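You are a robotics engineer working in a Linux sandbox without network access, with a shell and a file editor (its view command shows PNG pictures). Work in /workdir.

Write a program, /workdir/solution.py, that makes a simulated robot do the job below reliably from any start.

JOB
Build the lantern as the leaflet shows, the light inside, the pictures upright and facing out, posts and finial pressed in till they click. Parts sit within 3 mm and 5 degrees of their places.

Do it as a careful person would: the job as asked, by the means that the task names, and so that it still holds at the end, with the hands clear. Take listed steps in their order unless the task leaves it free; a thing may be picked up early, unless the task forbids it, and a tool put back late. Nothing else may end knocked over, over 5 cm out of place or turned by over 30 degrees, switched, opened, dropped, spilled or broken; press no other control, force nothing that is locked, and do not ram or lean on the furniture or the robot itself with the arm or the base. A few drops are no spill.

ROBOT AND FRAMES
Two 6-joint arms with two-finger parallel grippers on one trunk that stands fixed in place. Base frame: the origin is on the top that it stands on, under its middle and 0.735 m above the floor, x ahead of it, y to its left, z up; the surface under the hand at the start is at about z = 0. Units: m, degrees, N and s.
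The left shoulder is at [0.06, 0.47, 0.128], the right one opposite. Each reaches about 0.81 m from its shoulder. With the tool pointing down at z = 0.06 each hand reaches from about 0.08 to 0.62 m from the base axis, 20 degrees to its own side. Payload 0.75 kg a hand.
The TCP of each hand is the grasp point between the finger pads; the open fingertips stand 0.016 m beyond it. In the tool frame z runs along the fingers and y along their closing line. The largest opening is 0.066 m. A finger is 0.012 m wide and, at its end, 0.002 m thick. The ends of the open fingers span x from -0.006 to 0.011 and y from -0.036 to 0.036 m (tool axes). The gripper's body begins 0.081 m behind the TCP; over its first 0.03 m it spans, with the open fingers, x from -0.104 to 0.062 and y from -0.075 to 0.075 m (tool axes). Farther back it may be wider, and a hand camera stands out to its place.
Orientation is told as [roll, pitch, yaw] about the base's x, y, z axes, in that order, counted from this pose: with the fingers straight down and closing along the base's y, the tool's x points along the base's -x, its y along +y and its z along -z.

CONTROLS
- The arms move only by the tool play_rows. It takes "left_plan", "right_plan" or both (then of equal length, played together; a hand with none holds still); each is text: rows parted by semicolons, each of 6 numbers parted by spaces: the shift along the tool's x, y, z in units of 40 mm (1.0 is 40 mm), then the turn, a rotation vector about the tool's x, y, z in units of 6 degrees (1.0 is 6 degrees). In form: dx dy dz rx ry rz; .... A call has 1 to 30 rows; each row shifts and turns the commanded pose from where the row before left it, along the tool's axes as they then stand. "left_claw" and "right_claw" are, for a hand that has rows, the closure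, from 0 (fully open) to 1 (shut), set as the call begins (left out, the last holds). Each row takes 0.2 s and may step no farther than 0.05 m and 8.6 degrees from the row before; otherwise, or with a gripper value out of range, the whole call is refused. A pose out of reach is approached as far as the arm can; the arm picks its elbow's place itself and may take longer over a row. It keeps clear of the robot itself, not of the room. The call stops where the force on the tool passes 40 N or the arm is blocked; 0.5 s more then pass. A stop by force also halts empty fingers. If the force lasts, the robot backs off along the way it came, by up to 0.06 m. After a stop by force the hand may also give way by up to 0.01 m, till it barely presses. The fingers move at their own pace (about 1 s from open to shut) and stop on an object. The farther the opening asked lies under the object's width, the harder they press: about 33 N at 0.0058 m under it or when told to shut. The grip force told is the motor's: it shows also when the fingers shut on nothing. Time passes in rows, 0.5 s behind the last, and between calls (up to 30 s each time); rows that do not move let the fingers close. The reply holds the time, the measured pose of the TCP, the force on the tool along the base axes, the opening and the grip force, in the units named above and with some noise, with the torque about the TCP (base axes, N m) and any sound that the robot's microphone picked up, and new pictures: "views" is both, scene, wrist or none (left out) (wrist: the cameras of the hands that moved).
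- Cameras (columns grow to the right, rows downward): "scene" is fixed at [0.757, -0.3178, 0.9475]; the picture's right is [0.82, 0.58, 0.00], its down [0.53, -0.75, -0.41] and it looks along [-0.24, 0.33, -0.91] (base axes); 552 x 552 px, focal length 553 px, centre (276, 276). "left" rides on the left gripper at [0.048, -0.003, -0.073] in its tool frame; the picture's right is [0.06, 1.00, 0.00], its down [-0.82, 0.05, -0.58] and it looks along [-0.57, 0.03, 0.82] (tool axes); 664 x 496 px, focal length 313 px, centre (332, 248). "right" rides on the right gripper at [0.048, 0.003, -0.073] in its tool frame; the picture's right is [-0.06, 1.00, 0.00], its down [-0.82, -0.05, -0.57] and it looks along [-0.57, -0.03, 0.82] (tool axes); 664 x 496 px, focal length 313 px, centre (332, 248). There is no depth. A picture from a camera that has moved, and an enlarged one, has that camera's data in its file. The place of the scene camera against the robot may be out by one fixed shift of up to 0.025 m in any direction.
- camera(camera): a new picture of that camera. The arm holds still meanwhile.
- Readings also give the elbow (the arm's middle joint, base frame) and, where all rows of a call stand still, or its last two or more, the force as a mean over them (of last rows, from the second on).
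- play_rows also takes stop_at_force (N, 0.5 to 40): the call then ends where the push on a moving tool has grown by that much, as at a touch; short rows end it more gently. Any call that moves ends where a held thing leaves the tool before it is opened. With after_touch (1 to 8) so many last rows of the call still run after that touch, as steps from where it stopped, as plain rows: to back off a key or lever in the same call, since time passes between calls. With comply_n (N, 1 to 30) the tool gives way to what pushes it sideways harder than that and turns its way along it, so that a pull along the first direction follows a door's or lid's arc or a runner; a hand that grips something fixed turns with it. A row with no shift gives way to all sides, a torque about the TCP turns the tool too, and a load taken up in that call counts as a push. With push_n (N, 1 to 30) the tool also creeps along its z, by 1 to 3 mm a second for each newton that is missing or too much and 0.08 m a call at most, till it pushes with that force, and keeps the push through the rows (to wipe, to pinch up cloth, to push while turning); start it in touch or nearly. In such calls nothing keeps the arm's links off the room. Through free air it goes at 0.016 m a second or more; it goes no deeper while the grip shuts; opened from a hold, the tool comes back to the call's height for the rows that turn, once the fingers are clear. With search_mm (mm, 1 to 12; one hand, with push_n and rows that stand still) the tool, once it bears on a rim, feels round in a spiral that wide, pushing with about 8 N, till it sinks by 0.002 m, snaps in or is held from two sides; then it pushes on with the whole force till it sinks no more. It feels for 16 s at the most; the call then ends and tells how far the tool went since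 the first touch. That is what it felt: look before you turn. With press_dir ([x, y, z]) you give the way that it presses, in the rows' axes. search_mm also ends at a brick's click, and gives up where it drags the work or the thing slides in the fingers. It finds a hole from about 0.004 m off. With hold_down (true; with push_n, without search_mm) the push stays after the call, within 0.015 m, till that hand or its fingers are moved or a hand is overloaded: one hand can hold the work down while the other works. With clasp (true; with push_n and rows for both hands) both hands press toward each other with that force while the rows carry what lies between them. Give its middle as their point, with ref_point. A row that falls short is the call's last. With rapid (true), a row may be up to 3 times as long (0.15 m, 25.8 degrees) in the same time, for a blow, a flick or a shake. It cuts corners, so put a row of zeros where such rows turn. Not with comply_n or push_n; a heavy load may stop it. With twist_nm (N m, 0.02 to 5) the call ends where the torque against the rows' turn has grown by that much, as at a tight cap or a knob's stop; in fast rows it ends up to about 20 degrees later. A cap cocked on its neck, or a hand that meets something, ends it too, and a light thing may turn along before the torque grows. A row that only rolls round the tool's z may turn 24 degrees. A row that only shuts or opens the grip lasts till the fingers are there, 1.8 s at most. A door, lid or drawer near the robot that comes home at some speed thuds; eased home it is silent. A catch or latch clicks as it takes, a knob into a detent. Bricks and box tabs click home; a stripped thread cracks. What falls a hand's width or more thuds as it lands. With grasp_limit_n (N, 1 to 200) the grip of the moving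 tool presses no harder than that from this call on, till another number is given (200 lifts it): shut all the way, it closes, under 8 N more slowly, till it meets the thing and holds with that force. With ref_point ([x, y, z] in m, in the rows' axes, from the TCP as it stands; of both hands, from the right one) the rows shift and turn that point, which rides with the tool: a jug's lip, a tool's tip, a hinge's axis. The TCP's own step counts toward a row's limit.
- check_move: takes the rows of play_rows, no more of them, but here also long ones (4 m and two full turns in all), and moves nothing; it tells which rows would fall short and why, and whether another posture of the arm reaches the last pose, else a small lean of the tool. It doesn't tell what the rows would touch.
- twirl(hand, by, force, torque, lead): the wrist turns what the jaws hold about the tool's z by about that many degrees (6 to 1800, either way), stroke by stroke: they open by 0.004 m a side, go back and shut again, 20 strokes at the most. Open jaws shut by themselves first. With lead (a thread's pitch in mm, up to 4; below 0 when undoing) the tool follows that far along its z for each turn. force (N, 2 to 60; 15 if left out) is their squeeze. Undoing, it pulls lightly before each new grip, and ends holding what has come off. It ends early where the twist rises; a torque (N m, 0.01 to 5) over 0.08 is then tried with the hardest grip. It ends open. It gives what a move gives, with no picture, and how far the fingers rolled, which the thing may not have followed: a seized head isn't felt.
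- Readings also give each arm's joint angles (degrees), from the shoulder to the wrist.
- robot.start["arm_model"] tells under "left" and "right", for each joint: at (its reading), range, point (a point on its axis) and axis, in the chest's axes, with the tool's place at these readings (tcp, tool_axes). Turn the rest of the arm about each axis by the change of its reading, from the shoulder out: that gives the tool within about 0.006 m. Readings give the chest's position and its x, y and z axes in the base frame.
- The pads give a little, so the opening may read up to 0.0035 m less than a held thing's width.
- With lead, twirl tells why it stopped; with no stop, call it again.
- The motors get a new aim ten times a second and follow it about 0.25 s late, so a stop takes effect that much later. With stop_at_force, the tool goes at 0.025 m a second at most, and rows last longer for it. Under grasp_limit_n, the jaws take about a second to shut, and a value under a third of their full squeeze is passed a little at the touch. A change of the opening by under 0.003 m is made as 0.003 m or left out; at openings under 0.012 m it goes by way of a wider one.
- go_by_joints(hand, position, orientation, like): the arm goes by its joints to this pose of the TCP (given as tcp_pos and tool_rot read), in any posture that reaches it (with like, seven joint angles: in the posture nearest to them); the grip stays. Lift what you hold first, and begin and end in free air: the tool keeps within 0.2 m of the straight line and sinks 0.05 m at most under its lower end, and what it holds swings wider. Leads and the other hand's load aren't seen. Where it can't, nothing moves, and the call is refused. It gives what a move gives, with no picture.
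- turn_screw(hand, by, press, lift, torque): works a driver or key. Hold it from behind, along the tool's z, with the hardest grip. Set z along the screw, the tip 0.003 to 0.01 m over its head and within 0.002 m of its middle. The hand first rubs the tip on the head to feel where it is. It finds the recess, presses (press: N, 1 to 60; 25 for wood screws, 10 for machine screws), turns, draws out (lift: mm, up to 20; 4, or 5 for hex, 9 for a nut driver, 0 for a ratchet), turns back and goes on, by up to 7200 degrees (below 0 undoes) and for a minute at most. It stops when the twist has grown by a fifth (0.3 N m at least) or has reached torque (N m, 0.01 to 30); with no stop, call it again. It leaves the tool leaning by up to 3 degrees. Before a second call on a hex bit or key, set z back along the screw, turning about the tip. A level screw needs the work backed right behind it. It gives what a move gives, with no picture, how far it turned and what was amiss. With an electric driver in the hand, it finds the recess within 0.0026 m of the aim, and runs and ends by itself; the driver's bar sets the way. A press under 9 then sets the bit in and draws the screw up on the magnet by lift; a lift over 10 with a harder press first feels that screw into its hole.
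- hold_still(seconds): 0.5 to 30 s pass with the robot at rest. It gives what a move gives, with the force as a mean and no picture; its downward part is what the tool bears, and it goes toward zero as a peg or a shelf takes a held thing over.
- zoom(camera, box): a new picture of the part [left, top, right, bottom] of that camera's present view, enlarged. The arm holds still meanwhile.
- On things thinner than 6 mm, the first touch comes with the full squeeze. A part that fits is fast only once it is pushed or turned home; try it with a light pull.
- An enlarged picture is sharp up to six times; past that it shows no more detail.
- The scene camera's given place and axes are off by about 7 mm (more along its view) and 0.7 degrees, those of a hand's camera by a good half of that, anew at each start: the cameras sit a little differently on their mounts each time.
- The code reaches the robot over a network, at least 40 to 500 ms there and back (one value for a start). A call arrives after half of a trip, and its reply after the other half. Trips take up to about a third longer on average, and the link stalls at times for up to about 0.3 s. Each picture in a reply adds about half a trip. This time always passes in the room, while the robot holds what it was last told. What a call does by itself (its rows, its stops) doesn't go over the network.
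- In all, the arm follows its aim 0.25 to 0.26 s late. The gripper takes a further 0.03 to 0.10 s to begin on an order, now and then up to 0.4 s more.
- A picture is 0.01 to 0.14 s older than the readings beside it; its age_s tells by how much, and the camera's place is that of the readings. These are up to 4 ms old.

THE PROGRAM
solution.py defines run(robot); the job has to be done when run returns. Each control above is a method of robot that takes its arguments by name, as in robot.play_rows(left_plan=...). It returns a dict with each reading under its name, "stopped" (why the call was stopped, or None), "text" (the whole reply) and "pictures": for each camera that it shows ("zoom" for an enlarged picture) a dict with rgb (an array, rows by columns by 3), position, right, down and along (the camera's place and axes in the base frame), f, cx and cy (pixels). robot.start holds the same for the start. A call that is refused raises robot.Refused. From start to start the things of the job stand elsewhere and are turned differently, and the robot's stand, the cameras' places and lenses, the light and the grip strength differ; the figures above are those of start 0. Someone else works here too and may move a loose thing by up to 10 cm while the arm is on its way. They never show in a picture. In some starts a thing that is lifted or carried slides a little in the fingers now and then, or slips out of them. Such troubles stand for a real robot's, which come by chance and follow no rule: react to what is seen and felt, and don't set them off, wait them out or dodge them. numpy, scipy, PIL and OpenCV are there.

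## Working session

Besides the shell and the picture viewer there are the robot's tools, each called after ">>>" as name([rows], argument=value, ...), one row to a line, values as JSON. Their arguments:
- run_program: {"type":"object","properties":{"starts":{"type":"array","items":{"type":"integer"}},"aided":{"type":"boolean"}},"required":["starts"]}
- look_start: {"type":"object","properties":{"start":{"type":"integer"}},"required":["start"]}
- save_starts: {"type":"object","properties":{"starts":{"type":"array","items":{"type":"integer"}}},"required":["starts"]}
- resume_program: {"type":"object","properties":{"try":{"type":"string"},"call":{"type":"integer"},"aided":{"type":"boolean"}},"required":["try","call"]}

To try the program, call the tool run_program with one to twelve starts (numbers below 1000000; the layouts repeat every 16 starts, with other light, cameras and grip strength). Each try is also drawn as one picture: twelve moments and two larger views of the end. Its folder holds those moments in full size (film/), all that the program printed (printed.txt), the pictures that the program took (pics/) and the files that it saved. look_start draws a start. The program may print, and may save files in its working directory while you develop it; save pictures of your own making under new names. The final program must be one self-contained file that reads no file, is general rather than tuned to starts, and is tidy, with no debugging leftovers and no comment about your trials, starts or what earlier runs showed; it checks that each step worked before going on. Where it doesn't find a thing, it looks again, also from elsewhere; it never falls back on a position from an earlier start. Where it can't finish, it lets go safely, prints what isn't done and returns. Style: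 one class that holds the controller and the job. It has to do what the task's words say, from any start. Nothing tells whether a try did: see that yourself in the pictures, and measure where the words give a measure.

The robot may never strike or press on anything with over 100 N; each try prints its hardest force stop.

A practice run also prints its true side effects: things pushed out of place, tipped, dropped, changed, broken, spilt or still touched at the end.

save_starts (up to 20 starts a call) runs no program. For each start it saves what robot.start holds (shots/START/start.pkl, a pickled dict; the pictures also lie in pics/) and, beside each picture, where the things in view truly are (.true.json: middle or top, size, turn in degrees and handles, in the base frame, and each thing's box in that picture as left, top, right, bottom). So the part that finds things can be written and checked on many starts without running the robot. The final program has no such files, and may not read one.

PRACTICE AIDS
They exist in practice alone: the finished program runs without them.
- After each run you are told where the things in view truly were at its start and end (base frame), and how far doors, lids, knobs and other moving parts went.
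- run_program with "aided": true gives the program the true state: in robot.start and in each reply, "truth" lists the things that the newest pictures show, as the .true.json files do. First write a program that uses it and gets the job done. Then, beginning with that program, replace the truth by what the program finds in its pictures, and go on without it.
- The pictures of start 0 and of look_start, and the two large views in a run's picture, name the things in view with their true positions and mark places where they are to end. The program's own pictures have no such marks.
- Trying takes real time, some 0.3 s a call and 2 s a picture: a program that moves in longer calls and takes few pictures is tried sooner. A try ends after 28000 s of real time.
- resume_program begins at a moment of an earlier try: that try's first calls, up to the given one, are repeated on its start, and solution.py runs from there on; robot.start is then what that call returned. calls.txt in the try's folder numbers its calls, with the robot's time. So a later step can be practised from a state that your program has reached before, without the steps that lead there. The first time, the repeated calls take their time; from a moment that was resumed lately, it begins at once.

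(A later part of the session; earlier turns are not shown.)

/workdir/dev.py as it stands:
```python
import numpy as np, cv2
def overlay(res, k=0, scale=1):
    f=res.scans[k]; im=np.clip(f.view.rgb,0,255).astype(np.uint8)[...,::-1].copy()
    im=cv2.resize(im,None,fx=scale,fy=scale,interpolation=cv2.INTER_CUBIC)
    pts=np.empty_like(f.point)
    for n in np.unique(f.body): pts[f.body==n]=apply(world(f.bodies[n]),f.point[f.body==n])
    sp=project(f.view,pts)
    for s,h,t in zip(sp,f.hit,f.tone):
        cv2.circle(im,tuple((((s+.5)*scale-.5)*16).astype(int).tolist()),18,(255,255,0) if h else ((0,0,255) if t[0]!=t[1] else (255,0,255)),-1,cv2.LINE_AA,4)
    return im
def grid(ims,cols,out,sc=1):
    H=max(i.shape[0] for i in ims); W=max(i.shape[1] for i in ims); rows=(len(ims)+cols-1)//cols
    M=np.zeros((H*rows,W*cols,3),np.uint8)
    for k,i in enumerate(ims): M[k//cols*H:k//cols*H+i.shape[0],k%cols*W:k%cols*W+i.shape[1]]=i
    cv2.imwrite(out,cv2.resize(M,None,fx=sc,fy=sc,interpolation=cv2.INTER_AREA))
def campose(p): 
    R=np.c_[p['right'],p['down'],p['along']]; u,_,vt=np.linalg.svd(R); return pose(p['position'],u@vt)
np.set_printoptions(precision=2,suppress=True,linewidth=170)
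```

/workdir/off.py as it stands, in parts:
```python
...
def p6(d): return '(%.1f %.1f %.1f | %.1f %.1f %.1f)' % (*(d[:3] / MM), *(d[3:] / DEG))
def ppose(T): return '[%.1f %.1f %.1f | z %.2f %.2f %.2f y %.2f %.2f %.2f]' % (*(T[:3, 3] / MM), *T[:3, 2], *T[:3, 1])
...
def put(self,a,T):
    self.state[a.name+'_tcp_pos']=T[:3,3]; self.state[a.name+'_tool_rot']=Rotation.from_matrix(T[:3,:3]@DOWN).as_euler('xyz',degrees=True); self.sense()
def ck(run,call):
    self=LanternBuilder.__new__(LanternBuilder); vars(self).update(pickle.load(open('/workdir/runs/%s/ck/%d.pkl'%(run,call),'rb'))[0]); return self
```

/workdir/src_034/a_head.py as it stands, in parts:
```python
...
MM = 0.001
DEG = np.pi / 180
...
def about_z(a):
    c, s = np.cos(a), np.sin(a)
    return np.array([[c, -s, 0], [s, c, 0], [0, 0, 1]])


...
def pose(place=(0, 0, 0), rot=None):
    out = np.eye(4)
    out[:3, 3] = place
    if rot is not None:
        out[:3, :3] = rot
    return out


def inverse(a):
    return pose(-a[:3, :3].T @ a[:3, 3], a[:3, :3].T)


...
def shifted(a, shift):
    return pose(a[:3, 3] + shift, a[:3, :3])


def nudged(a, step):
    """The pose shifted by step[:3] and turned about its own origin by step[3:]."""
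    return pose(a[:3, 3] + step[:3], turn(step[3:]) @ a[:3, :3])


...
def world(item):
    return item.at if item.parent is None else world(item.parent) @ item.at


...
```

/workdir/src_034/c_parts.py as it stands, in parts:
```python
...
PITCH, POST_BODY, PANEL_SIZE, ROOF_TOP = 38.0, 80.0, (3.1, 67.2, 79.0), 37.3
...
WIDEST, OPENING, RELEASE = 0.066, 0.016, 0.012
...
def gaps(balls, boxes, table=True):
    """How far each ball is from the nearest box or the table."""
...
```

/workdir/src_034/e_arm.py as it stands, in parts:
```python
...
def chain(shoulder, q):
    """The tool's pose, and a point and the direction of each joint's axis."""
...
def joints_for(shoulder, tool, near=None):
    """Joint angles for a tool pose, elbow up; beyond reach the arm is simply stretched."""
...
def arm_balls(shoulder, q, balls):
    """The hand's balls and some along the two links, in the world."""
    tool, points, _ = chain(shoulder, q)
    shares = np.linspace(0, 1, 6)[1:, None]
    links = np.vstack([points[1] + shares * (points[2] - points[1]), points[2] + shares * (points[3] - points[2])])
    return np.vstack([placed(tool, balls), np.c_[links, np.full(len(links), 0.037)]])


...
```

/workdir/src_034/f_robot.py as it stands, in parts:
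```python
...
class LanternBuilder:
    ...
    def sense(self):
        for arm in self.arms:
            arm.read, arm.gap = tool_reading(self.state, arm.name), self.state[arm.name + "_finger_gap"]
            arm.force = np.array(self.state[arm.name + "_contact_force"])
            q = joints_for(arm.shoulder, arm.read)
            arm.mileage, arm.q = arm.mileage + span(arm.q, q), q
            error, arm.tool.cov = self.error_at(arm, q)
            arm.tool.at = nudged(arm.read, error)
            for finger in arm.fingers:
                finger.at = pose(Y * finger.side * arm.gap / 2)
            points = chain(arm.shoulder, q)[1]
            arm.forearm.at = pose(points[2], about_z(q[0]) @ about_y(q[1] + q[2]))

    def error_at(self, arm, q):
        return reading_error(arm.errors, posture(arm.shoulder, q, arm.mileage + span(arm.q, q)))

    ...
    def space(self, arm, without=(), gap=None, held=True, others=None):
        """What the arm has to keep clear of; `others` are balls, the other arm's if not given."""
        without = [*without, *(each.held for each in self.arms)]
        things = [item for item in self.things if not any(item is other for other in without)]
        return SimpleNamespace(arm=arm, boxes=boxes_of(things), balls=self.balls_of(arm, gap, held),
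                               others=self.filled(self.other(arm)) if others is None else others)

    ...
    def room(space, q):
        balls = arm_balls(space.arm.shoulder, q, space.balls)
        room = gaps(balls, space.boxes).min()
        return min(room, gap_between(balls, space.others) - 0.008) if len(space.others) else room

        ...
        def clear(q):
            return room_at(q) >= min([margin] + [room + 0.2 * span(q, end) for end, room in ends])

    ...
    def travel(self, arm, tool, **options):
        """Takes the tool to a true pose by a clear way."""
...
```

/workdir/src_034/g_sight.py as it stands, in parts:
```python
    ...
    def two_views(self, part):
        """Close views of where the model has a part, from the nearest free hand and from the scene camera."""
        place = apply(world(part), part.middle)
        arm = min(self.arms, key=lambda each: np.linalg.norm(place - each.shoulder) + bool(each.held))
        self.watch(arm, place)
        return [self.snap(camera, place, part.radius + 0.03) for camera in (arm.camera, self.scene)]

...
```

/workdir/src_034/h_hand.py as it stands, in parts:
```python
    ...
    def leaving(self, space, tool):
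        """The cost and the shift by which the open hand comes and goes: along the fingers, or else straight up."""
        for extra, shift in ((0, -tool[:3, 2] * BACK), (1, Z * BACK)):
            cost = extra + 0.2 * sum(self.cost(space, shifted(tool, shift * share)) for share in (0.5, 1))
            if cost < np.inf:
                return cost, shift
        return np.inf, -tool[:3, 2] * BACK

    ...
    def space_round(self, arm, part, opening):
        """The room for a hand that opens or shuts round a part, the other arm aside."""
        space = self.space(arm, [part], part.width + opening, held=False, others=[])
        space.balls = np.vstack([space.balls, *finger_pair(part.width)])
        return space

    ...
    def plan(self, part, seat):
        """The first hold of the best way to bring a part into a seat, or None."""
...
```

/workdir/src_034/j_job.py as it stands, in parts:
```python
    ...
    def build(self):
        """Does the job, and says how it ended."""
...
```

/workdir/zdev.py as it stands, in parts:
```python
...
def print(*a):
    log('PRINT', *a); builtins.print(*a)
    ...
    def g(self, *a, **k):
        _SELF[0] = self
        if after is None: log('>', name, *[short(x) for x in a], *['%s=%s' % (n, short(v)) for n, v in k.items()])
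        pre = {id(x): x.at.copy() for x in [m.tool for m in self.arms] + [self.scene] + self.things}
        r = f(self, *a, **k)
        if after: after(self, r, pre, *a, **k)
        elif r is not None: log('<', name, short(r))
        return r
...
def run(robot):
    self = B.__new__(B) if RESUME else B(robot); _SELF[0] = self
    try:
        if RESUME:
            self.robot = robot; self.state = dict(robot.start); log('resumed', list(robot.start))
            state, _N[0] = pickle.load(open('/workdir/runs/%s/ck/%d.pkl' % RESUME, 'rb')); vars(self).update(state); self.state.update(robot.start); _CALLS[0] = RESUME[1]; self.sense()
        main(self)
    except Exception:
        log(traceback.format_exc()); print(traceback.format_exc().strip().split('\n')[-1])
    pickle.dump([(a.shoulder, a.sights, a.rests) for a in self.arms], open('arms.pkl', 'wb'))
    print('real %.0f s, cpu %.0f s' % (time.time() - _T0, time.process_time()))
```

```bash
cd /workdir && grep -n "" runs/034_start96/log.txt | sed -n 400,500p | cut -c1-230
```

```text
400:[232 t454] > land left [508.7 -19.8 113.3 | z -0.00 -0.87 -0.50 y -1.00 0.00 -0.00]
401:[233 t460]   drive left 10 rows; miss deg [ 0.04  0.11 -0.13  0.01  0.12  0.03] mm [ 0.2  0.1 -0.5] q [-36.  48.  56. -61.  54. -97.] F [0.4 0.  4.1]
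402:[236 t460] measure #49 left:0.82/228 right:0.92/429 scene:0.93/279 lantern 0.92/519
403:[236 t460]      left moved (0.0 0.2 0.2 | -0.0 -0.0 -0.0) sd (0.1 0.2 0.2 | 0.0 0.0 0.0)
404:[236 t460]      right moved (-0.2 -0.0 0.1 | -0.0 0.0 0.0) sd (0.1 0.2 0.1 | 0.0 0.0 0.0)
405:[236 t460]      base moved (-0.0 -0.0 -0.0 | 0.0 -0.0 -0.0) sd (0.1 0.1 0.0 | 0.0 0.0 0.1) sup 0.97/391 [470.4 -69.4 29.0 | z 0.00 -0.00 1.00 y 0.01 1.00 0.00]
406:[236 t460]      post moved (0.0 -0.0 -0.1 | -0.0 -0.0 0.0) sd (0.2 0.1 0.3 | 0.3 0.2 0.2) sup 0.87/131 [508.9 -31.2 41.7 | z -0.00 0.00 1.00 y -1.00 0.01 -0.00]
407:[236 t460]    _g (0.4 -0.2 -0.2 | -0.0 0.0 -0.1)
408:[236 t460] > land left [508.7 -19.9 113.3 | z -0.00 -0.87 -0.50 y -1.00 0.00 -0.00] [[508.7 -19.9 111.3 | z -0.00 -0.87 -0.50 y -1.00 0.00 -0.00],[508.7 -19.9 109.3 | z -0.00 -0.87 -0.50 y -1.00 0.00 -0.00],[508.7 -19.9 107.3 
409:[237 t467]   drive left 17 rows; miss deg [ 0.05 -0.26  0.14  0.01  0.03 -0.12] mm [0.1 0.6 1.9] q [-36.  48.  58. -62.  53. -95.] F [-0.4  0.   3.8]
410:[237 t467] > press left [2]
411:[242 t470] measure #50 left:0.79/228 right:0.92/435 scene:0.92/278 lantern 0.92/543
412:[242 t470]      left moved (-0.1 -0.2 0.4 | 0.0 -0.0 0.1) sd (0.1 0.2 0.2 | 0.0 0.1 0.0)
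413:[242 t470]      right moved (0.0 -0.2 0.0 | 0.0 0.0 -0.0) sd (0.1 0.2 0.1 | 0.0 0.0 0.0)
414:[242 t470]      base moved (0.1 -0.0 -0.0 | 0.0 0.0 -0.0) sd (0.1 0.1 0.0 | 0.0 0.0 0.1) sup 0.96/412 [470.6 -69.4 29.0 | z 0.00 -0.00 1.00 y 0.01 1.00 0.00]
415:[242 t470]      post moved (0.0 0.1 -0.1 | 0.0 -0.1 -0.1) sd (0.2 0.1 0.3 | 0.3 0.2 0.2) sup 0.87/101 [509.1 -31.7 30.4 | z 0.01 0.01 1.00 y -1.00 -0.01 0.01]
416:[242 t470]    _g (-0.0 -0.2 1.4 | 0.5 0.5 0.9)
417:[242 t470] > press left range(12, 37, 4)
418:[245 t477] CALL play_rows None {'heard': 'snap'} []
419:[246 t478] > let_go left base
420:[248 t481]   claw left 28.0 -> 28.1 0.1
421:[248 t481] > glide left [509.8 16.0 119.6 | z 0.02 -0.87 -0.49 y -1.00 -0.02 0.00]
422:[249 t483]   drive left 7 rows; miss deg [-0.06  0.29  0.19  0.06 -0.35 -0.17] mm [ 0.1  0.  -4.6] q [-33.  42.  67. -65.  53. -92.] F [ 15.1 -11.   -2.6]
423:[252 t483] measure #51 left:0.83/232 right:0.91/384 scene:0.94/317 lantern 0.93/649
424:[252 t483]      left moved (0.1 0.1 0.2 | 0.0 -0.0 -0.0) sd (0.1 0.2 0.2 | 0.1 0.1 0.0)
425:[252 t483]      right moved (0.0 -0.1 0.1 | 0.0 -0.0 -0.0) sd (0.1 0.2 0.1 | 0.0 0.0 0.0)
426:[252 t483]      base moved (-0.1 0.4 -0.0 | -0.0 0.0 -0.2) sd (0.1 0.1 0.0 | 0.0 0.0 0.1) sup 0.96/408 [470.5 -69.1 29.0 | z 0.00 -0.00 1.00 y 0.01 1.00 0.00]
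427:[252 t483]      post moved (0.0 0.1 0.2 | 0.0 -0.1 1.2) sd (0.1 0.2 0.2 | 0.2 0.1 0.4) sup 0.99/93 [508.9 -31.4 29.2 | z -0.00 -0.00 1.00 y -1.00 -0.01 -0.00]
428:[253 t483] glance base 0.95/186
429:[254 t483] glance roof 0.79/56
430:[255 t483] glance finial 0.15/26
431:[255 t483] > spot finial <generator object LanternBuilder.search_views at 0x7fb97f948170>
432:[258 t483] recognise #52 finial 1 [0.52 0.26 0.03] 0.97 [511.5 271.8 9.1 | z 0.57 -0.82 -0.02 y 0.82 0.57 0.00]
433:[258 t483] > study finial
434:[258 t483] > watch left [517.2 263.6   9. ]
435:[258 t483] > travel left [494.1 363.3 79.0 | z 0.19 -0.72 -0.67 y 0.97 0.26 0.00]
436:[260 t504]   drive left 38 rows; miss deg [-0.07 -0.37  0.49  0.12 -0.08 -0.31] mm [-2.4 -0.3  0.2] q [  4.  19. 108. -56.  61. 111.] F [10.7 -0.5 -2.9]
437:[262 t505] measure #53 left:0.94/119 lantern 1.00/0
438:[262 t505]      left moved (-0.9 0.0 0.4 | -0.2 0.1 -0.2) sd (0.9 0.6 0.7 | 0.2 0.1 0.2)
439:[264 t505] recognise #54 finial 2 [0.52 0.26 0.01] 0.95 [511.6 271.8 8.9 | z 0.57 -0.82 0.00 y 0.82 0.57 0.00]
440:[264 t505] CHECKPOINT post 264
441:[264 t505] =========== INSTALL post [38.0 -38.0 0.0 | z 0.00 0.00 1.00 y 0.00 1.00 0.00]
442:[264 t505]   plan post right 0.2 
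443:[264 t505] > take right post [-7.4 0.0 76.1 | z 0.34 -0.00 -0.94 y -0.00 -1.00 -0.00]
444:[264 t505] > reach_for right post [-7.4 0.0 76.1 | z 0.34 -0.00 -0.94 y -0.00 -1.00 -0.00]
445:[264 t505] > travel right [533.4 -195.3 135.7 | z 0.34 -0.00 -0.94 y -0.01 -1.00 0.00] right_claw=0.5152
446:[265 t517]   drive right 22 rows; miss deg [ 0.05  0.51 -0.64  0.1   0.47 -0.19] mm [ 0.6  1.1 -1.4] q [  34.   27.   71.  -10.   65. -141.] F [-10.5  -8.1  -2.4]
447:[267 t517]    WIDE post 1 0.08
448:[267 t517] measure #55 right:0.87/260 scene:0.79/323 lantern 0.99/25
449:[267 t517]      right moved (-0.1 0.0 -0.0 | -0.0 0.2 0.1) sd (0.1 0.1 0.2 | 0.0 0.1 0.0)
450:[267 t517]      base moved (0.1 -0.0 0.0 | -0.0 0.0 -0.1) sd (0.2 0.2 0.0 | 0.0 0.0 0.2) sup 0.98/19 [470.6 -69.1 29.0 | z 0.00 -0.00 1.00 y 0.01 1.00 0.00]
451:[267 t517]      post moved (-2.9 -2.9 1.2 | 2.1 -1.8 -0.5) sd (1.0 1.3 3.6 | 1.0 0.8 4.6) sup 0.09/97 [551.5 -198.4 23.2 | z -0.03 -0.04 1.00 y 0.02 1.00 0.04]
452:[267 t517] PRINT Setback: the post is not where it was.
453:[267 t517] > recover
454:[267 t517] > travel left [359.6 470.0 258.0 | z 0.00 0.00 -1.00 y 0.00 1.00 0.00]
455:[268 t525]   drive left 23 rows; miss deg [-0.37 -0.24 -0.18 -0.04  0.22 -0.34] mm [-0.8 -2.   2.2] q [ -2. -11.  96.   2.  96.  -4.] F [ 1.2  1.4 -5.8]
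456:[268 t525] > travel right [360.0 -470.0 258.0 | z 0.00 0.00 -1.00 y 0.00 1.00 0.00]
457:[269 t532]   drive right 29 rows; miss deg [ 0.08  0.32 -0.4  -0.    0.45  0.12] mm [0.4 0.4 0.4] q [ -1. -11.  96.   1.  94.   1.] F [6.2 0.9 2.2]
458:[270 t532] glance base 0.96/186
459:[271 t532] glance roof 0.94/187
460:[272 t532] glance finial 0.96/54
461:[272 t532] > retrace post board [85.0 -125.0 11.0 | z 0.00 0.00 1.00 y 0.00 1.00 0.00]
462:[272 t532] > watch right [ 554.4 -195.5   62. ]
463:[272 t532] > travel right [477.5 -333.0 163.3 | z 0.37 0.65 -0.67 y -0.87 0.50 0.00]
464:[273 t539]   drive right 20 rows; miss deg [ 0.49  0.29 -0.24 -0.58 -0.3   0.95] mm [ 0.5  2.2 -1.9] q [  1.   3. 113.  57.  50. -88.] F [2.8 0.  3.3]
465:[275 t540] measure #56 right:0.89/271 lantern 0.98/73
466:[275 t540]      right moved (0.1 -0.2 0.3 | -0.0 0.1 -0.0) sd (0.2 0.2 0.3 | 0.1 0.1 0.1)
467:[275 t540]      base moved (-0.0 0.1 0.0 | -0.0 0.0 -0.0) sd (0.2 0.3 0.0 | 0.0 0.0 0.3) sup 0.97/54 [470.6 -69.0 29.0 | z 0.00 -0.00 1.00 y 0.01 1.00 0.00]
468:[277 t540]    WIDE post 1 0.04
469:[277 t540] glance post 0.04/167
470:[277 t540] > spot post <generator object LanternBuilder.search_views at 0x7fb97f948af0>
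471:[280 t540] recognise #57 post 1 [ 0.6  -0.23  0.03] 1.00 [586.7 -195.6 19.0 | z 0.25 -0.97 0.00 y 0.97 0.25 0.01]
472:[280 t540] > study post
473:[280 t540] > watch right [ 596.6 -234.3   19.1]
474:[280 t540] > travel right [519.7 -371.9 120.4 | z 0.37 0.65 -0.67 y -0.87 0.50 0.00]
475:[281 t550]   drive right 8 rows; miss deg [ 0.12  0.36 -0.43  0.09  0.14  0.09] mm [ 1.6  1.2 -0.2] q [ -5.  14. 107.  60.  52. -98.] F [-9.6  2.3  1.5]
476:[283 t551] measure #58 right:0.96/208 lantern 0.96/40
477:[283 t551]      right moved (0.2 -0.2 0.4 | 0.0 -0.0 -0.0) sd (0.2 0.2 0.3 | 0.1 0.1 0.1)
478:[283 t551]      base moved (0.0 0.1 0.0 | 0.0 -0.0 0.0) sd (0.3 0.4 0.0 | 0.0 0.0 0.3) sup 0.96/38 [470.6 -69.0 29.0 | z 0.00 -0.00 1.00 y 0.01 1.00 0.00]
479:[285 t551] recognise #59 post 2 [ 0.6  -0.23  0.02] 0.99 [586.7 -195.7 19.0 | z 0.25 -0.97 -0.00 y 0.97 0.25 0.00]
480:[285 t551] CHECKPOINT post 285
481:[285 t551] =========== INSTALL post [38.0 -38.0 0.0 | z 0.00 0.00 1.00 y 0.00 1.00 0.00]
482:[285 t551]   plan post right 4.9 
483:[285 t551] > take right post [-10.4 -0.0 72.9 | z 0.64 0.00 -0.77 y -0.00 -1.00 0.00]
484:[285 t551] > reach_for right post [-10.4 -0.0 72.9 | z 0.64 0.00 -0.77 y -0.00 -1.00 0.00]
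485:[285 t551] > travel right [612.2 -296.1 55.1 | z -0.19 0.74 -0.64 y -0.97 -0.25 -0.00] right_claw=0.5152
486:[287 t567]   drive right 32 rows; miss deg [-0.    0.48 -1.7   0.16  0.53  0.96] mm [2.4 0.3 4.1] q [   2.   62.   34.   50.   94. -100.] F [-19.7  -0.8   0.8]
487:[289 t567] measure #60 right:0.94/245 scene:0.98/342 lantern 0.97/30
488:[289 t567]      left moved (0.0 -0.2 1.1 | -0.0 -0.2 -0.0) sd (2.2 4.3 2.2 | 0.8 0.9 1.0)
489:[289 t567]      right moved (-0.1 0.2 -0.4 | -0.1 0.1 0.2) sd (0.1 0.2 0.2 | 0.1 0.1 0.1)
490:[289 t567]      base moved (-0.2 -0.1 0.0 | -0.0 -0.0 0.1) sd (0.3 0.5 0.0 | 0.0 0.0 0.4) sup 1.00/6 [470.4 -69.0 29.0 | z 0.00 -0.00 1.00 y 0.01 1.00 0.00]
491:[289 t567]      post moved (0.0 0.0 -0.1 | -0.0 -0.1 -0.0) sd (0.1 0.2 0.4 | 0.3 0.4 0.1) sup 0.98/130 [586.7 -195.7 18.9 | z 0.25 -0.97 0.00 y 0.97 0.25 0.01]
492:[289 t567] > glide right [607.3 -276.8 38.3 | z -0.19 0.74 -0.64 y -0.97 -0.25 -0.01]
493:[290 t571]   drive right 6 rows; miss deg [ 0.06  0.18 -1.13 -0.1   0.37  0.69] mm [1.8 0.5 3.6] q [   4.   60.   40.   50.   90. -103.] F [22.9  1.2 -2.2]
494:[292 t571] measure #61 right:0.98/221 scene:0.98/324 lantern 0.98/26
495:[292 t571]      left moved (0.2 -0.1 1.1 | 0.0 -0.2 -0.0) sd (2.2 4.3 2.2 | 0.8 0.9 1.0)
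496:[292 t571]      right moved (-0.3 -0.1 0.4 | 0.1 -0.1 -0.1) sd (0.1 0.2 0.2 | 0.1 0.1 0.1)
497:[292 t571]      base moved (-0.1 0.0 -0.0 | -0.0 0.0 0.1) sd (0.3 0.5 0.0 | 0.0 0.0 0.5) sup 1.00/6 [470.3 -69.0 29.0 | z 0.00 -0.00 1.00 y 0.01 1.00 0.00]
498:[292 t571]      post moved (-0.0 0.0 -0.1 | -0.0 0.0 0.0) sd (0.1 0.1 0.3 | 0.3 0.4 0.1) sup 0.99/138 [586.7 -195.7 18.9 | z 0.25 -0.97 0.00 y 0.97 0.25 0.00]
499:[292 t571] > glide right [604.7 -266.4 29.3 | z -0.19 0.74 -0.64 y -0.97 -0.25 -0.00]
500:[293 t574]   drive right 5 rows; miss deg [ 0.01  0.11 -0.35  0.01  0.09  0.05] mm [0.6 0.2 0.6] q [   5.   61.   42.   51.   88. -104.] F [ 1.8 -0.6  3.2]
```

```bash
cd /workdir && awk '{n=substr($1,2)+0} n>=425 && n<=450' runs/034_start96/log.txt | cut -c1-230; ls runs/034_start96/ck; cat picof.py; python3 picof.py 034_start96 430 431 432 433 434 435 436 437
```

```text
[426 t791]   claw right 28.0 -> 28.1 0.1
[426 t791] > glide right [418.5 -106.9 146.7 | z 0.18 -0.01 -0.98 y -0.03 -1.00 0.01]
[427 t794]   drive right 7 rows; miss deg [ 0.03  0.25 -0.39 -0.08 -0.09  0.26] mm [1.3 1.4 0. ] q [  48.   26.   69.   -7.   77. -127.] F [ 0.8 -0.4 -5.4]
[430 t794] measure #87 left:0.92/332 right:0.92/285 scene:0.92/290 lantern 0.93/716
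[430 t794]      left moved (-0.0 -0.1 0.1 | -0.0 0.0 0.0) sd (0.1 0.1 0.1 | 0.0 0.0 0.0)
[430 t794]      right moved (0.0 0.1 0.3 | 0.0 -0.1 0.0) sd (0.1 0.1 0.1 | 0.0 0.1 0.0)
[430 t794]      base moved (0.1 0.0 0.0 | -0.0 -0.0 0.0) sd (0.1 0.1 0.0 | 0.0 0.0 0.0) sup 0.98/254 [468.4 -70.6 29.0 | z -0.00 -0.00 1.00 y 0.02 1.00 0.00]
[430 t794]      post moved (0.0 0.0 0.1 | -0.1 -0.0 -0.0) sd (0.1 0.1 0.2 | 0.1 0.1 0.4) sup 0.95/129 [429.5 -107.7 29.0 | z -0.00 0.00 1.00 y 0.02 1.00 -0.00]
[431 t794] glance base 0.92/197
[432 t794] glance roof 0.96/186
[433 t794] glance finial 0.96/54
[433 t794] CHECKPOINT panel 433
[433 t794] =========== INSTALL panel [-38.0 0.0 0.0 | z 0.00 0.00 1.00 y -0.00 -1.00 0.00]
[433 t794]   plan panel left 4.2 relay
[433 t794] > take left panel [-0.0 34.7 48.5 | z 0.00 -0.97 -0.26 y 1.00 0.00 -0.00]
[433 t794] > reach_for left panel [-0.0 34.7 48.5 | z 0.00 -0.97 -0.26 y 1.00 0.00 -0.00]
[433 t794] > travel left [559.3 233.2 69.6 | z -0.01 -0.97 -0.26 y 1.00 -0.01 -0.03] left_claw=0.7121
[435 t812]   drive left 33 rows; miss deg [ 0.1  -1.88  0.69 -1.51  1.28  0.33] mm [-1.6 -0.8 20.2] q [ -6.  44.  79. -80.  80. 120.] F [-11.5   1.4  15.4]
[437 t812]    WIDE panel 1 0.62
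[437 t812] measure #88 left:0.72/181 scene:0.93/340 lantern 0.91/60
[437 t812]      left moved (2.0 5.4 -2.5 | 0.1 0.2 0.1) sd (0.1 0.2 0.3 | 0.1 0.1 0.1)
[437 t812]      base moved (-0.0 -0.0 0.0 | 0.0 0.0 0.1) sd (0.3 0.3 0.0 | 0.0 0.0 0.2) sup 1.00/21 [468.4 -70.6 29.0 | z -0.00 -0.00 1.00 y 0.02 1.00 0.00]
[437 t812]      panel moved (-0.3 -3.7 0.1 | 0.5 8.7 -0.3) sd (0.4 0.7 0.9 | 0.6 0.3 0.3) sup 0.59/82 [556.8 156.0 11.1 | z 0.18 -0.01 0.98 y 0.01 1.00 0.01]
[437 t812] > glide left [566.0 203.9 62.5 | z -0.06 -0.96 -0.26 y 0.98 -0.01 -0.18]
[438 t816]   drive left 7 rows; miss deg [ 4.27 -1.02 -0.69  0.36  1.37  0.1 ] mm [17.9 37.2 13.9] q [ -5.  49.  72. -78.  80. 107.] F [-14.5  15.5  16.9]
[440 t816]    WIDE left 2 0.80
[440 t816] measure #89 left:0.78/242 scene:0.72/354 lantern 0.92/80
[440 t816]      left moved (2.2 -4.9 0.9 | -0.2 -0.4 0.9) sd (0.2 0.5 0.2 | 0.1 0.1 0.1)
[440 t816]      base moved (-0.1 -0.0 0.0 | 0.0 0.0 0.1) sd (0.3 0.4 0.0 | 0.0 0.0 0.2) sup 0.99/26 [468.3 -70.7 29.0 | z -0.00 -0.00 1.00 y 0.02 1.00 0.00]
[440 t816]      panel moved (0.1 -0.0 -0.0 | 0.0 -0.1 0.0) sd (0.3 0.5 0.7 | 0.5 0.3 0.2) sup 0.69/83 [556.9 156.0 11.0 | z 0.18 -0.01 0.98 y 0.01 1.00 0.01]
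[440 t816] > glide left [565.8 190.3 59.0 | z -0.06 -0.96 -0.26 y 0.98 -0.01 -0.18]
[441 t821]   drive left 8 rows; miss deg [-2.09  0.82  0.97 -0.22 -1.54  0.31] mm [-10.4 -16.9 -14.2] q [-12.  51.  72. -78.  77. 107.] F [-7.7  2.1  3.8]
[441 t821] > glide left [565.8 190.3 59.0 | z -0.06 -0.96 -0.26 y 0.98 -0.01 -0.18]
[442 t823]   drive left 5 rows; miss deg [-0.14  0.    0.29  0.9  -0.78 -0.43] mm [-0.8  0.1 -5.2] q [-10.  51.  72. -77.  78. 107.] F [ 1.1 -0.5 -5.4]
[442 t823] > glide left [565.8 190.3 59.0 | z -0.06 -0.96 -0.26 y 0.98 -0.01 -0.18]
[443 t825]   drive left 5 rows; miss deg [-0.05 -0.12 -0.19  0.11 -0.14  0.32] mm [ 0.9 -0.4  1.5] q [-10.  51.  71. -78.  78. 107.] F [ 8.9 -2.3 -5.5]
[445 t828]   claw left 0.0 -> 0.0 25.2
[446 t829]   claw left 19.0 -> 19.0 0.0
[446 t829] > glide left [566.6 224.5 69.9 | z -0.06 -0.96 -0.27 y 0.99 -0.02 -0.16]
[447 t832]   drive left 7 rows; miss deg [-0.23  0.29  0.17  0.77 -0.22  0.17] mm [-2.5 -1.  -6. ] q [ -7.  49.  73. -75.  81. 107.] F [11. -2. -5.]
[447 t832] PRINT Setback: the fingers missed the panel.
[447 t832] > recover
[447 t832] > travel left [359.6 470.0 258.0 | z 0.00 0.00 -1.00 y 0.00 1.00 0.00]
[448 t838]   drive left 29 rows; miss deg [ 0.24 -0.24  0.45 -0.03 -0.12 -0.  ] mm [-1.5  1.2 -1.1] q [ -1. -11.  97.   2.  96.  -3.] F [ 7.5 -0.7  4. ]
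[448 t838] > travel right [360.0 -470.0 258.0 | z 0.00 0.00 -1.00 y 0.00 1.00 0.00]
[449 t845]   drive right 28 rows; miss deg [ 0.76 -0.13  0.29 -0.05 -0.34  0.48] mm [-0.   3.8 -0.8] q [ -0. -11.  97.   1.  93.   2.] F [ 8.8 -0.4  4.7]
[450 t845] glance base 0.94/206
131.pkl
158.pkl
183.pkl
264.pkl
285.pkl
333.pkl
38.pkl
385.pkl
433.pkl
462.pkl
480.pkl
495.pkl
513.pkl
531.pkl
549.pkl
567.pkl
85.pkl
import sys,glob,os
def picof(run):
    calls=[int(l.split()[0]) for l in open('runs/%s/calls.txt'%run) if l.split() and l.split()[0].isdigit() and l.split()[3] in('camera','zoom')]
    fs=sorted(glob.glob('runs/%s/pics/*.png'%run),key=lambda f:int(os.path.basename(f).split('_')[0]))
    return dict(zip(calls,fs[len(fs)-len(calls):]))
if __name__=='__main__':
    d=picof(sys.argv[1]); print(*[d[int(c)] for c in sys.argv[2:]])Traceback (most recent call last):
  File "/workdir/picof.py", line 7, in <module>
    d=picof(sys.argv[1]); print(*[d[int(c)] for c in sys.argv[2:]])
                                  ~^^^^^^^^
KeyError: 434
```

```bash
cd /workdir && cat > t33.py <<'E'
from off import *
self=ck('034_start96',433)
for t in self.things: print(t.name, ppose(world(t)), t.lost)
arm=self.arms[0]
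print('arm',ppose(arm.tool.at), (arm.q/DEG).round(0))
part=self.fitting
seat=pose(rot=about_z(np.pi))@pose(X*PITCH*MM)
E
python3 t33.py; sed -n 430,440p runs/034_start96/calls.txt | cut -c1-400; python3 picof.py 034_start96 431 432 433 436 437
```

```text
board [470.4 -69.8 11.0 | z 0.00 0.00 1.00 y 0.01 1.00 -0.00] False
base [468.4 -70.6 29.0 | z -0.00 -0.00 1.00 y 0.02 1.00 0.00] False
post [431.3 -31.7 29.0 | z -0.00 -0.00 1.00 y -0.02 -1.00 -0.00] False
post [429.5 -107.7 28.9 | z -0.00 -0.00 1.00 y 0.02 1.00 0.00] False
panel [471.5 58.4 11.0 | z 0.03 0.00 1.00 y 0.01 1.00 -0.00] False
panel [556.4 57.7 11.0 | z 0.03 0.00 1.00 y 0.01 1.00 -0.00] False
panel [472.2 160.3 11.0 | z 0.03 0.00 1.00 y 0.01 1.00 -0.00] False
panel [557.2 159.7 11.0 | z 0.03 0.00 1.00 y 0.01 1.00 -0.00] False
holder [476.4 -194.9 11.0 | z 0.00 0.00 1.00 y 0.01 1.00 -0.00] False
holder [554.4 -195.5 11.0 | z 0.00 0.00 1.00 y 0.01 1.00 -0.00] False
holder [475.9 -264.9 11.0 | z 0.00 0.00 1.00 y 0.01 1.00 -0.00] False
holder [553.9 -265.5 11.0 | z 0.00 0.00 1.00 y 0.01 1.00 -0.00] False
holder [376.5 60.9 11.0 | z 0.00 0.00 1.00 y 0.01 1.00 -0.00] False
rack [471.4 58.3 11.0 | z 0.00 0.00 1.00 y 0.01 1.00 -0.00] False
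rack [556.4 57.6 11.0 | z 0.00 0.00 1.00 y 0.01 1.00 -0.00] False
rack [472.3 160.5 11.0 | z 0.00 0.00 1.00 y 0.01 1.00 -0.00] False
rack [557.3 159.8 11.0 | z 0.00 0.00 1.00 y 0.01 1.00 -0.00] False
leaflet [294.8 -96.9 -2.2 | z -0.45 0.00 0.89 y 0.00 1.00 -0.00] False
roof [387.2 -358.9 10.9 | z -0.01 0.00 1.00 y -0.83 0.55 -0.01] False
puck [468.4 -70.6 19.0 | z -0.00 -0.00 1.00 y -0.78 0.63 0.00] False
post [507.3 -33.5 29.0 | z -0.00 -0.00 1.00 y -1.00 0.02 -0.00] False
finial [511.6 271.8 8.9 | z 0.57 -0.82 0.00 y 0.82 0.57 0.00] False
post [505.5 -109.5 29.0 | z -0.00 -0.00 1.00 y 0.02 1.00 0.00] False
arm [359.3 18.2 164.4 | z 0.32 -0.54 -0.78 y 0.86 0.51 0.00] [-56.  15.  92.  -1.  37.   3.]
430 795.2 s zoom
431 800.9 s zoom
432 801.6 s zoom
433 802.2 s zoom
434 810.1 s play_rows
435 811.6 s play_rows
436 812.0 s camera
437 812.6 s zoom
438 816.2 s play_rows
439 816.6 s zoom
440 817.2 s zoom
runs/034_start96/pics/476_zoom.png runs/034_start96/pics/477_zoom.png runs/034_start96/pics/478_zoom.png runs/034_start96/pics/481_left.png runs/034_start96/pics/482_zoom.png
```

```bash
cd /workdir && cat > t33.py <<'E'
from off import *
self=ck('034_start96',433)
arm=self.arms[0]
part=self.panels[3]
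seat=pose(rot=about_z(np.pi))@pose(X*PITCH*MM)
hold=self.plan(part,seat)
grip=inverse(world(part)) @ hold.at @ hold.grip
tool=world(part)@grip
away = self.leaving(self.space_round(arm, part, OPENING), tool)[1]
print(ppose(shifted(tool,away)))
def drive(arm,path,**o):
    sp=self.space(arm)
    for q in path:
        t=nudged(chain(arm.shoulder,q)[0],self.error_at(arm,q)[0]); qt=joints_for(arm.shoulder,t)
        balls=arm_balls(arm.shoulder,qt,sp.balls); g=gaps(balls,sp.boxes); k=g.argmin()
        print((q/DEG).round(0),ppose(t),'room %.1f'%(g[k]/MM),(sp.balls[k]/MM).round(0) if k<len(sp.balls) else 'link', 'sd',p6(np.sqrt(np.diag(self.error_at(arm,q)[1]))), 'err',p6(self.error_at(arm,q)[0]))
self.drive=drive
self.travel(arm,shifted(tool,away))
E
python3 t33.py | cut -c1-250
```

```text
[559.3 233.2 69.6 | z -0.01 -0.97 -0.26 y 1.00 -0.01 -0.03]
[-56.  15.  91.  -3.  37.   5.] [361.1 19.6 162.2 | z 0.31 -0.54 -0.79 y 0.86 0.50 -0.01] room 63.6 [ 16. -69. -87.   9.] sd (1.0 0.8 1.4 | 0.2 0.2 0.2) err (0.9 0.4 3.9 | -1.8 -0.3 -1.2)
[-55.  16.  91.  -6.  38.   8.] [365.1 22.5 157.2 | z 0.28 -0.54 -0.80 y 0.87 0.49 -0.03] room 67.6 [ 16. -69. -87.   9.] sd (1.5 1.2 2.0 | 0.3 0.2 0.2) err (1.1 0.3 3.9 | -1.8 -0.4 -1.1)
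[-53.  17.  90. -10.  40.  12.] [370.6 26.4 150.8 | z 0.24 -0.54 -0.81 y 0.88 0.48 -0.05] room 66.1 [-1. 15. 15.  1.] sd (2.1 1.7 2.8 | 0.4 0.3 0.3) err (1.4 0.2 4.0 | -1.9 -0.5 -1.1)
[-51.  18.  89. -14.  42.  17.] [375.7 29.8 145.2 | z 0.21 -0.54 -0.81 y 0.88 0.46 -0.09] room 63.6 [-1. 15. 15.  1.] sd (2.8 2.3 3.7 | 0.5 0.5 0.4) err (1.7 0.0 4.1 | -2.0 -0.6 -1.0)
[-49.  19.  89. -18.  43.  21.] [380.7 32.8 140.6 | z 0.17 -0.55 -0.82 y 0.89 0.44 -0.12] room 62.0 [-1. 15. 15.  1.] sd (3.4 2.8 4.5 | 0.6 0.6 0.6) err (2.0 -0.1 4.2 | -2.0 -0.7 -0.9)
[-48.  20.  88. -22.  45.  26.] [385.8 35.5 136.8 | z 0.13 -0.57 -0.81 y 0.89 0.42 -0.15] room 61.1 [-1. 15. 15.  1.] sd (3.9 3.2 5.1 | 0.6 0.7 0.6) err (2.3 -0.2 4.3 | -2.1 -0.9 -0.8)
[-46.  21.  87. -27.  46.  30.] [390.9 37.8 134.0 | z 0.09 -0.59 -0.81 y 0.90 0.40 -0.19] room 60.5 [-1. 15. 15.  1.] sd (4.3 3.5 5.6 | 0.7 0.7 0.7) err (2.6 -0.2 4.4 | -2.2 -1.0 -0.7)
[-44.  22.  86. -31.  48.  35.] [396.3 39.9 132.2 | z 0.06 -0.61 -0.79 y 0.90 0.37 -0.22] room 60.3 [-1. 15. 15.  1.] sd (4.5 3.7 5.8 | 0.7 0.8 0.7) err (2.8 -0.2 4.5 | -2.2 -1.1 -0.6)
[-42.  23.  86. -35.  50.  39.] [402.0 41.8 131.3 | z 0.03 -0.63 -0.77 y 0.90 0.34 -0.25] room 60.3 [-1. 15. 15.  1.] sd (4.5 3.7 5.8 | 0.7 0.8 0.7) err (3.1 -0.1 4.6 | -2.2 -1.3 -0.4)
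[-41.  24.  85. -39.  51.  43.] [408.1 43.5 131.5 | z -0.00 -0.66 -0.75 y 0.91 0.31 -0.28] room 55.4 [-2. 17.  8.  2.] sd (4.5 3.7 5.7 | 0.6 0.8 0.7) err (3.4 -0.0 4.6 | -2.2 -1.4 -0.3)
[-39.  25.  84. -43.  53.  48.] [414.8 45.4 132.6 | z -0.03 -0.69 -0.72 y 0.91 0.28 -0.31] room 50.2 [ 8. 20. -3.  4.] sd (4.4 3.6 5.6 | 0.6 0.8 0.7) err (3.8 0.1 4.7 | -2.2 -1.5 -0.2)
[-37.  26.  84. -48.  54.  52.] [422.1 47.3 134.7 | z -0.05 -0.73 -0.68 y 0.91 0.25 -0.33] room 45.2 [ 17.  26. -27.   9.] sd (4.3 3.5 5.5 | 0.6 0.8 0.7) err (4.2 0.4 4.8 | -2.2 -1.6 -0.0)
[-36.  27.  83. -52.  56.  57.] [430.1 49.5 137.7 | z -0.07 -0.76 -0.64 y 0.91 0.21 -0.35] room 41.4 [ 8. 17.  8.  2.] sd (4.3 3.5 5.5 | 0.6 0.8 0.7) err (4.5 0.7 4.8 | -2.2 -1.7 0.2)
[-34.  28.  82. -56.  57.  61.] [438.8 52.2 141.5 | z -0.08 -0.80 -0.60 y 0.92 0.18 -0.36] room 38.6 [ 8. 15. 15.  1.] sd (4.4 3.7 5.7 | 0.6 0.8 0.7) err (5.0 1.0 4.9 | -2.1 -1.8 0.3)
[-32.  29.  82. -60.  59.  66.] [448.2 55.3 146.2 | z -0.09 -0.83 -0.55 y 0.92 0.15 -0.36] room 38.4 [ 8. 15. 15.  1.] sd (4.6 3.8 5.9 | 0.6 0.9 0.8) err (5.4 1.5 5.0 | -2.1 -1.9 0.5)
[-30.  30.  81. -65.  60.  71.] [458.4 59.2 151.7 | z -0.09 -0.86 -0.50 y 0.93 0.11 -0.36] room 41.9 [ 8. 15. 15.  1.] sd (4.8 4.1 6.3 | 0.6 0.9 0.8) err (5.8 1.9 5.0 | -2.0 -1.9 0.7)
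[-29.  31.  80. -69.  62.  75.] [469.3 63.9 157.9 | z -0.08 -0.89 -0.44 y 0.93 0.09 -0.35] room 47.8 [ 51.   0. -79.  15.] sd (5.0 4.3 6.7 | 0.7 1.0 0.9) err (6.2 2.5 5.1 | -1.9 -2.0 0.9)
[-27.  32.  80. -73.  63.  80.] [480.9 69.5 164.7 | z -0.07 -0.92 -0.38 y 0.94 0.06 -0.33] room 46.2 [ 51.   0. -79.  15.] sd (5.1 4.6 7.0 | 0.7 1.0 0.9) err (6.5 3.0 5.1 | -1.8 -2.0 1.0)
[-25.  33.  79. -77.  65.  84.] [493.2 76.3 172.1 | z -0.06 -0.95 -0.32 y 0.95 0.04 -0.31] room 47.1 [ 51.   0. -79.  15.] sd (5.2 4.8 7.3 | 0.7 1.1 0.9) err (6.9 3.6 5.1 | -1.7 -2.0 1.2)
[-24.  34.  78. -80.  66.  87.] [502.1 81.7 177.5 | z -0.05 -0.96 -0.27 y 0.96 0.04 -0.29] room 49.3 [ 51.   0. -79.  15.] sd (5.3 5.0 7.5 | 0.7 1.1 1.0) err (7.1 4.1 5.1 | -1.7 -2.0 1.3)
[-24.  34.  78. -82.  67.  89.] [506.0 84.2 179.9 | z -0.04 -0.97 -0.25 y 0.96 0.03 -0.28] room 50.6 [ 51.   0. -79.  15.] sd (5.3 5.1 7.6 | 0.7 1.1 1.0) err (7.1 4.2 5.1 | -1.6 -2.0 1.4)
[-23.  34.  78. -82.  67.  89.] [507.3 85.1 180.7 | z -0.04 -0.97 -0.24 y 0.96 0.03 -0.28] room 51.1 [ 51.   0. -79.  15.] sd (5.3 5.1 7.6 | 0.7 1.1 1.0) err (7.2 4.3 5.1 | -1.6 -2.0 1.4)
[-23.  35.  78. -82.  67.  90.] [510.4 90.2 176.3 | z -0.04 -0.97 -0.24 y 0.96 0.03 -0.27] room 48.2 [ 51.   0. -79.  15.] sd (5.3 5.2 7.6 | 0.7 1.1 1.0) err (7.2 4.3 5.1 | -1.6 -2.0 1.4)
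[-21.  36.  78. -82.  68.  93.] [517.4 102.2 166.0 | z -0.03 -0.97 -0.25 y 0.97 0.03 -0.24] room 42.8 [ 51.   0. -79.  15.] sd (5.2 5.3 7.7 | 0.7 1.1 1.0) err (7.4 4.3 4.9 | -1.6 -2.1 1.4)
[-19.  37.  78. -81.  70.  97.] [526.4 119.7 151.5 | z -0.03 -0.97 -0.26 y 0.98 0.02 -0.21] room 38.9 [ 17.  26. -27.   9.] sd (5.2 5.4 7.7 | 0.7 1.1 1.0) err (7.6 4.4 4.8 | -1.5 -2.2 1.4)
[-17.  39.  78. -81.  71. 100.] [534.5 137.7 137.3 | z -0.03 -0.97 -0.26 y 0.98 0.02 -0.18] room 24.9 [ 17.  26. -27.   9.] sd (5.1 5.6 7.7 | 0.7 1.2 1.0) err (7.8 4.5 4.6 | -1.5 -2.2 1.4)
[-15.  40.  78. -80.  73. 104.] [541.5 156.0 123.4 | z -0.03 -0.96 -0.26 y 0.99 0.01 -0.15] room 12.5 [ 17.  26. -27.   9.] sd (5.1 5.7 7.7 | 0.7 1.2 1.0) err (7.9 4.5 4.3 | -1.4 -2.3 1.5)
[-12.  42.  79. -80.  74. 108.] [547.4 174.6 109.8 | z -0.02 -0.96 -0.26 y 0.99 0.01 -0.12] room 5.6 [ 8. 15. 15.  1.] sd (5.0 5.8 7.7 | 0.7 1.2 1.0) err (8.1 4.6 4.1 | -1.3 -2.3 1.5)
[-10.  43.  79. -79.  76. 111.] [552.3 193.3 96.5 | z -0.02 -0.96 -0.26 y 1.00 0.00 -0.09] room 4.4 [ 8. 15. 15.  1.] sd (5.0 5.9 7.6 | 0.7 1.2 1.0) err (8.3 4.7 3.9 | -1.3 -2.4 1.5)
[ -8.  45.  79. -79.  77. 115.] [556.2 212.3 83.5 | z -0.02 -0.97 -0.26 y 1.00 -0.00 -0.06] room 9.9 [-1. 15. 15.  1.] sd (5.0 5.9 7.5 | 0.7 1.2 1.0) err (8.4 4.8 3.6 | -1.2 -2.5 1.5)
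[ -7.  46.  79. -79.  78. 118.] [558.3 225.6 74.6 | z -0.02 -0.97 -0.26 y 1.00 -0.01 -0.04] room 20.3 [-1. 15. 15.  1.] sd (4.9 6.0 7.5 | 0.7 1.2 1.0) err (8.5 4.9 3.4 | -1.1 -2.5 1.6)
[ -6.  46.  79. -78.  79. 119.] [559.0 231.3 70.8 | z -0.01 -0.97 -0.26 y 1.00 -0.01 -0.03] room 25.6 [-1. 15. 15.  1.] sd (4.9 6.0 7.5 | 0.7 1.2 1.0) err (8.6 4.9 3.3 | -1.1 -2.5 1.6)
[ -6.  46.  79. -78.  79. 119.] [559.3 233.2 69.6 | z -0.01 -0.97 -0.26 y 1.00 -0.01 -0.03] room 25.8 [ 51.   0. -79.  15.] sd (4.9 6.0 7.5 | 0.7 1.2 1.0) err (8.6 4.9 3.3 | -1.1 -2.5 1.6)
```

View /workdir/runs/034_start96/pics/482_zoom.png

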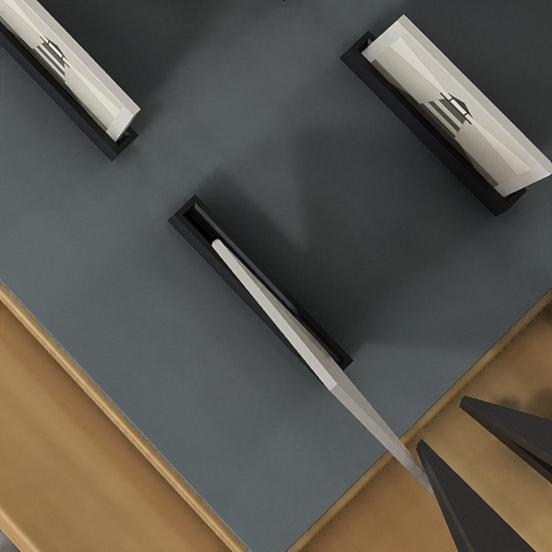

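View /workdir/runs/034_start96/pics/481_left.png

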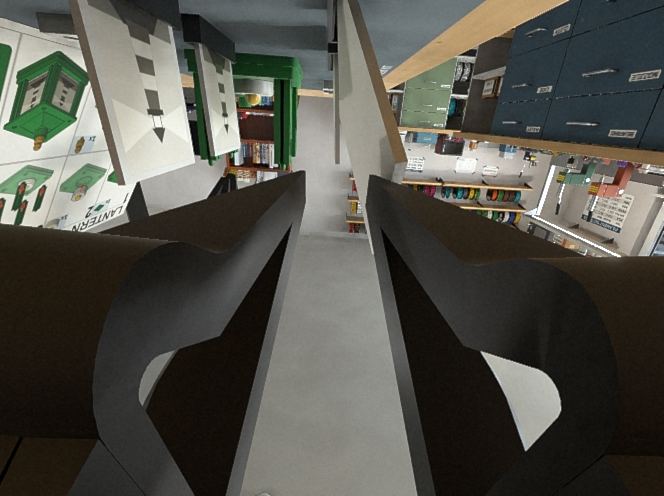

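```bash
cd /workdir && cat > dry.py <<'E'
"""Kinematic dry run of the job from a checkpoint: no vision, perfect arms. usage: dry.py run..."""
from off import *
import os
B=LanternBuilder
def set_read(self,a,q):
    T=chain(a.shoulder,q)[0]; put(self,a,T)
STAT=[]
def true_q(self,arm,q): return joints_for(arm.shoulder,nudged(chain(arm.shoulder,q)[0],self.error_at(arm,q)[0]))
def _drive(self,arm,path,free=True,**o):
    if sys._getframe(1).f_code.co_name=='travel':
        sp=self.space(arm); qs=[true_q(self,arm,q) for q in [arm.q,*path]]
        fine=[a+(b-a)*s for a,b in zip(qs,qs[1:]) for s in (0,.33,.67)]+[qs[-1]]
        rooms=np.array([self.room(sp,q) for q in fine]); 
        sds=np.array([np.sqrt(np.linalg.eigvalsh(self.error_at(arm,q)[1][:3,:3])[-1]) for q in fine[::3]]); sds=np.repeat(sds,3)[:len(rooms)]
        k=rooms.argmin()
        STAT.append(dict(who=sys._getframe(2).f_code.co_name,part=self.fitting and self.fitting.name,arm=arm.name,rows=len(path),a=rooms[0],b=rooms[-1],least=rooms[k],sd=sds[k],level=LV[0],t=LV[1])); LV[:]=0,0
    for k,v in o.items(): self.state[arm.name+'_finger_gap']=(1-v)*WIDEST
    set_read(self,arm,path[-1]); arm.aim=path[-1]
LV=[0,0]
_route=B.route
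def route(self,*a):
    t=time.process_time(); r=_route(self,*a); LV[1]+=time.process_time()-t; LV[0]+=1; return r
B.route=route
def _claw(self,arm,gap):
    self.state[arm.name+'_finger_gap']=gap if gap else self._w; self.sense()
_close=B.close_on
def close_on(self,arm,part,grip): self._w=part.width; _close(self,arm,part,grip)
def _press(self,arm,forces):
    if max(forces)>15: self.fitting.clicked=True
B.drive=_drive; B.claw=_claw; B.close_on=close_on; B.press=_press
B.rest=B.play=B.measure=B.snap=lambda *a,**k:None
B.close_ups=lambda *a,**k:[]
B.sees=B.in_place=lambda *a,**k:True
def _study(self,part): self.two_views(part); part.studied=True
B.study=_study
B.survey=lambda self:None
if __name__=='__main__':
  for run in sys.argv[2:]:
    first=min(int(f[:-4]) for f in os.listdir('runs/%s/ck'%run)); self=ck(run,first); t0=time.process_time()
    if self.puck.lost: print(run,'puck lost'); continue
    STAT.clear(); self.build()
    print(run,len(STAT),'travels, rows',sum(s['rows'] for s in STAT),'cpu %.0f'%(time.process_time()-t0),'routing %.0f'%sum(s['t'] for s in STAT))
    for s in STAT:
        if s['level']>1 or s['least']<min(s['a'],s['b'],0.025)-0.004 or s['least']<0.006: print('    %-10s %-7s %-5s rows %d ends %.0f %.0f least %.1f sd %.1f level %d cpu %.1f'%(s['who'],s['part'],s['arm'],s['rows'],s['a']/MM,s['b']/MM,s['least']/MM,s['sd']/MM,s['level'],s['t']))
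    pickle.dump(STAT,open('/tmp/dry_%s_%s.pkl'%(sys.argv[1],run),'wb')); sys.stdout.flush()
E
ls runs | grep -E "^03[034]" | tr '\n' ' '; (OMP_NUM_THREADS=1 timeout 550 python3 dry.py old 034_start96 034_start97 034_start98 034_start99 > /tmp/d1.txt 2>&1 &) ; OMP_NUM_THREADS=1 timeout 550 python3 dry.py old 034_start100 034_start101 034_start102 034_start103 2>&1; sleep 20; cat /tmp/d1.txt
```

```text
030_start59 030_start60 030_start61 030_start62 030_start63 030_start64 030_start65 030_start66 030_start67 030_start68 030_start69 030_start71 033_start81 033_start84 033_start85 033_start86 033_start87 033_start88 033_start89 033_start90 033_start91 033_start92 033_start94 033_start95 034_start100 034_start101 034_start102 034_start103 034_start104 034_start105 034_start106 034_start107 034_start96 034_start97 034_start98 034_start99 The lantern is built.
034_start100 44 travels, rows 1141 cpu 68 routing 4
The lantern is built.
034_start101 49 travels, rows 1205 cpu 47 routing 3
    reach_for  panel   left  rows 25 ends 53 25 least 8.6 sd 9.5 level 1 cpu 0.0
    reach_for  panel   right rows 36 ends 123 -0 least -0.3 sd 11.3 level 1 cpu 0.0
The lantern is built.
034_start102 42 travels, rows 1107 cpu 41 routing 4
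    reach_for  panel   left  rows 46 ends 40 6 least 5.8 sd 8.7 level 1 cpu 0.3
    carry      roof    right rows 45 ends 35 26 least 18.0 sd 7.5 level 1 cpu 0.2
The lantern is built.
034_start103 42 travels, rows 1091 cpu 40 routing 3
    reach_for  panel   right rows 22 ends 18 -0 least -0.2 sd 10.0 level 1 cpu 0.1
    park       panel   left  rows 37 ends 2 152 least 1.7 sd 11.4 level 1 cpu 0.0
The lantern is built.
034_start96 45 travels, rows 1130 cpu 40 routing 4
    reach_for  panel   right rows 25 ends 132 -0 least -0.2 sd 8.7 level 1 cpu 0.0
    reach_for  panel   left  rows 26 ends 2 22 least 1.6 sd 11.8 level 1 cpu 0.2
The lantern is built.
034_start97 42 travels, rows 1067 cpu 50 routing 6
    carry      puck    left  rows 19 ends 6 24 least 3.2 sd 12.3 level 1 cpu 0.0
    reach_for  panel   left  rows 23 ends 54 20 least -0.5 sd 8.6 level 1 cpu 0.0
    watch      panel   left  rows 33 ends 6 40 least 5.7 sd 9.4 level 1 cpu 0.1
    reach_for  panel   right rows 36 ends 17 15 least 8.8 sd 9.6 level 2 cpu 3.3
    carry      panel   right rows 22 ends 4 17 least 3.9 sd 14.7 level 1 cpu 0.1
The lantern is built.
034_start98 42 travels, rows 1052 cpu 43 routing 3
The lantern is built.
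034_start99 40 travels, rows 989 cpu 40 routing 3
```

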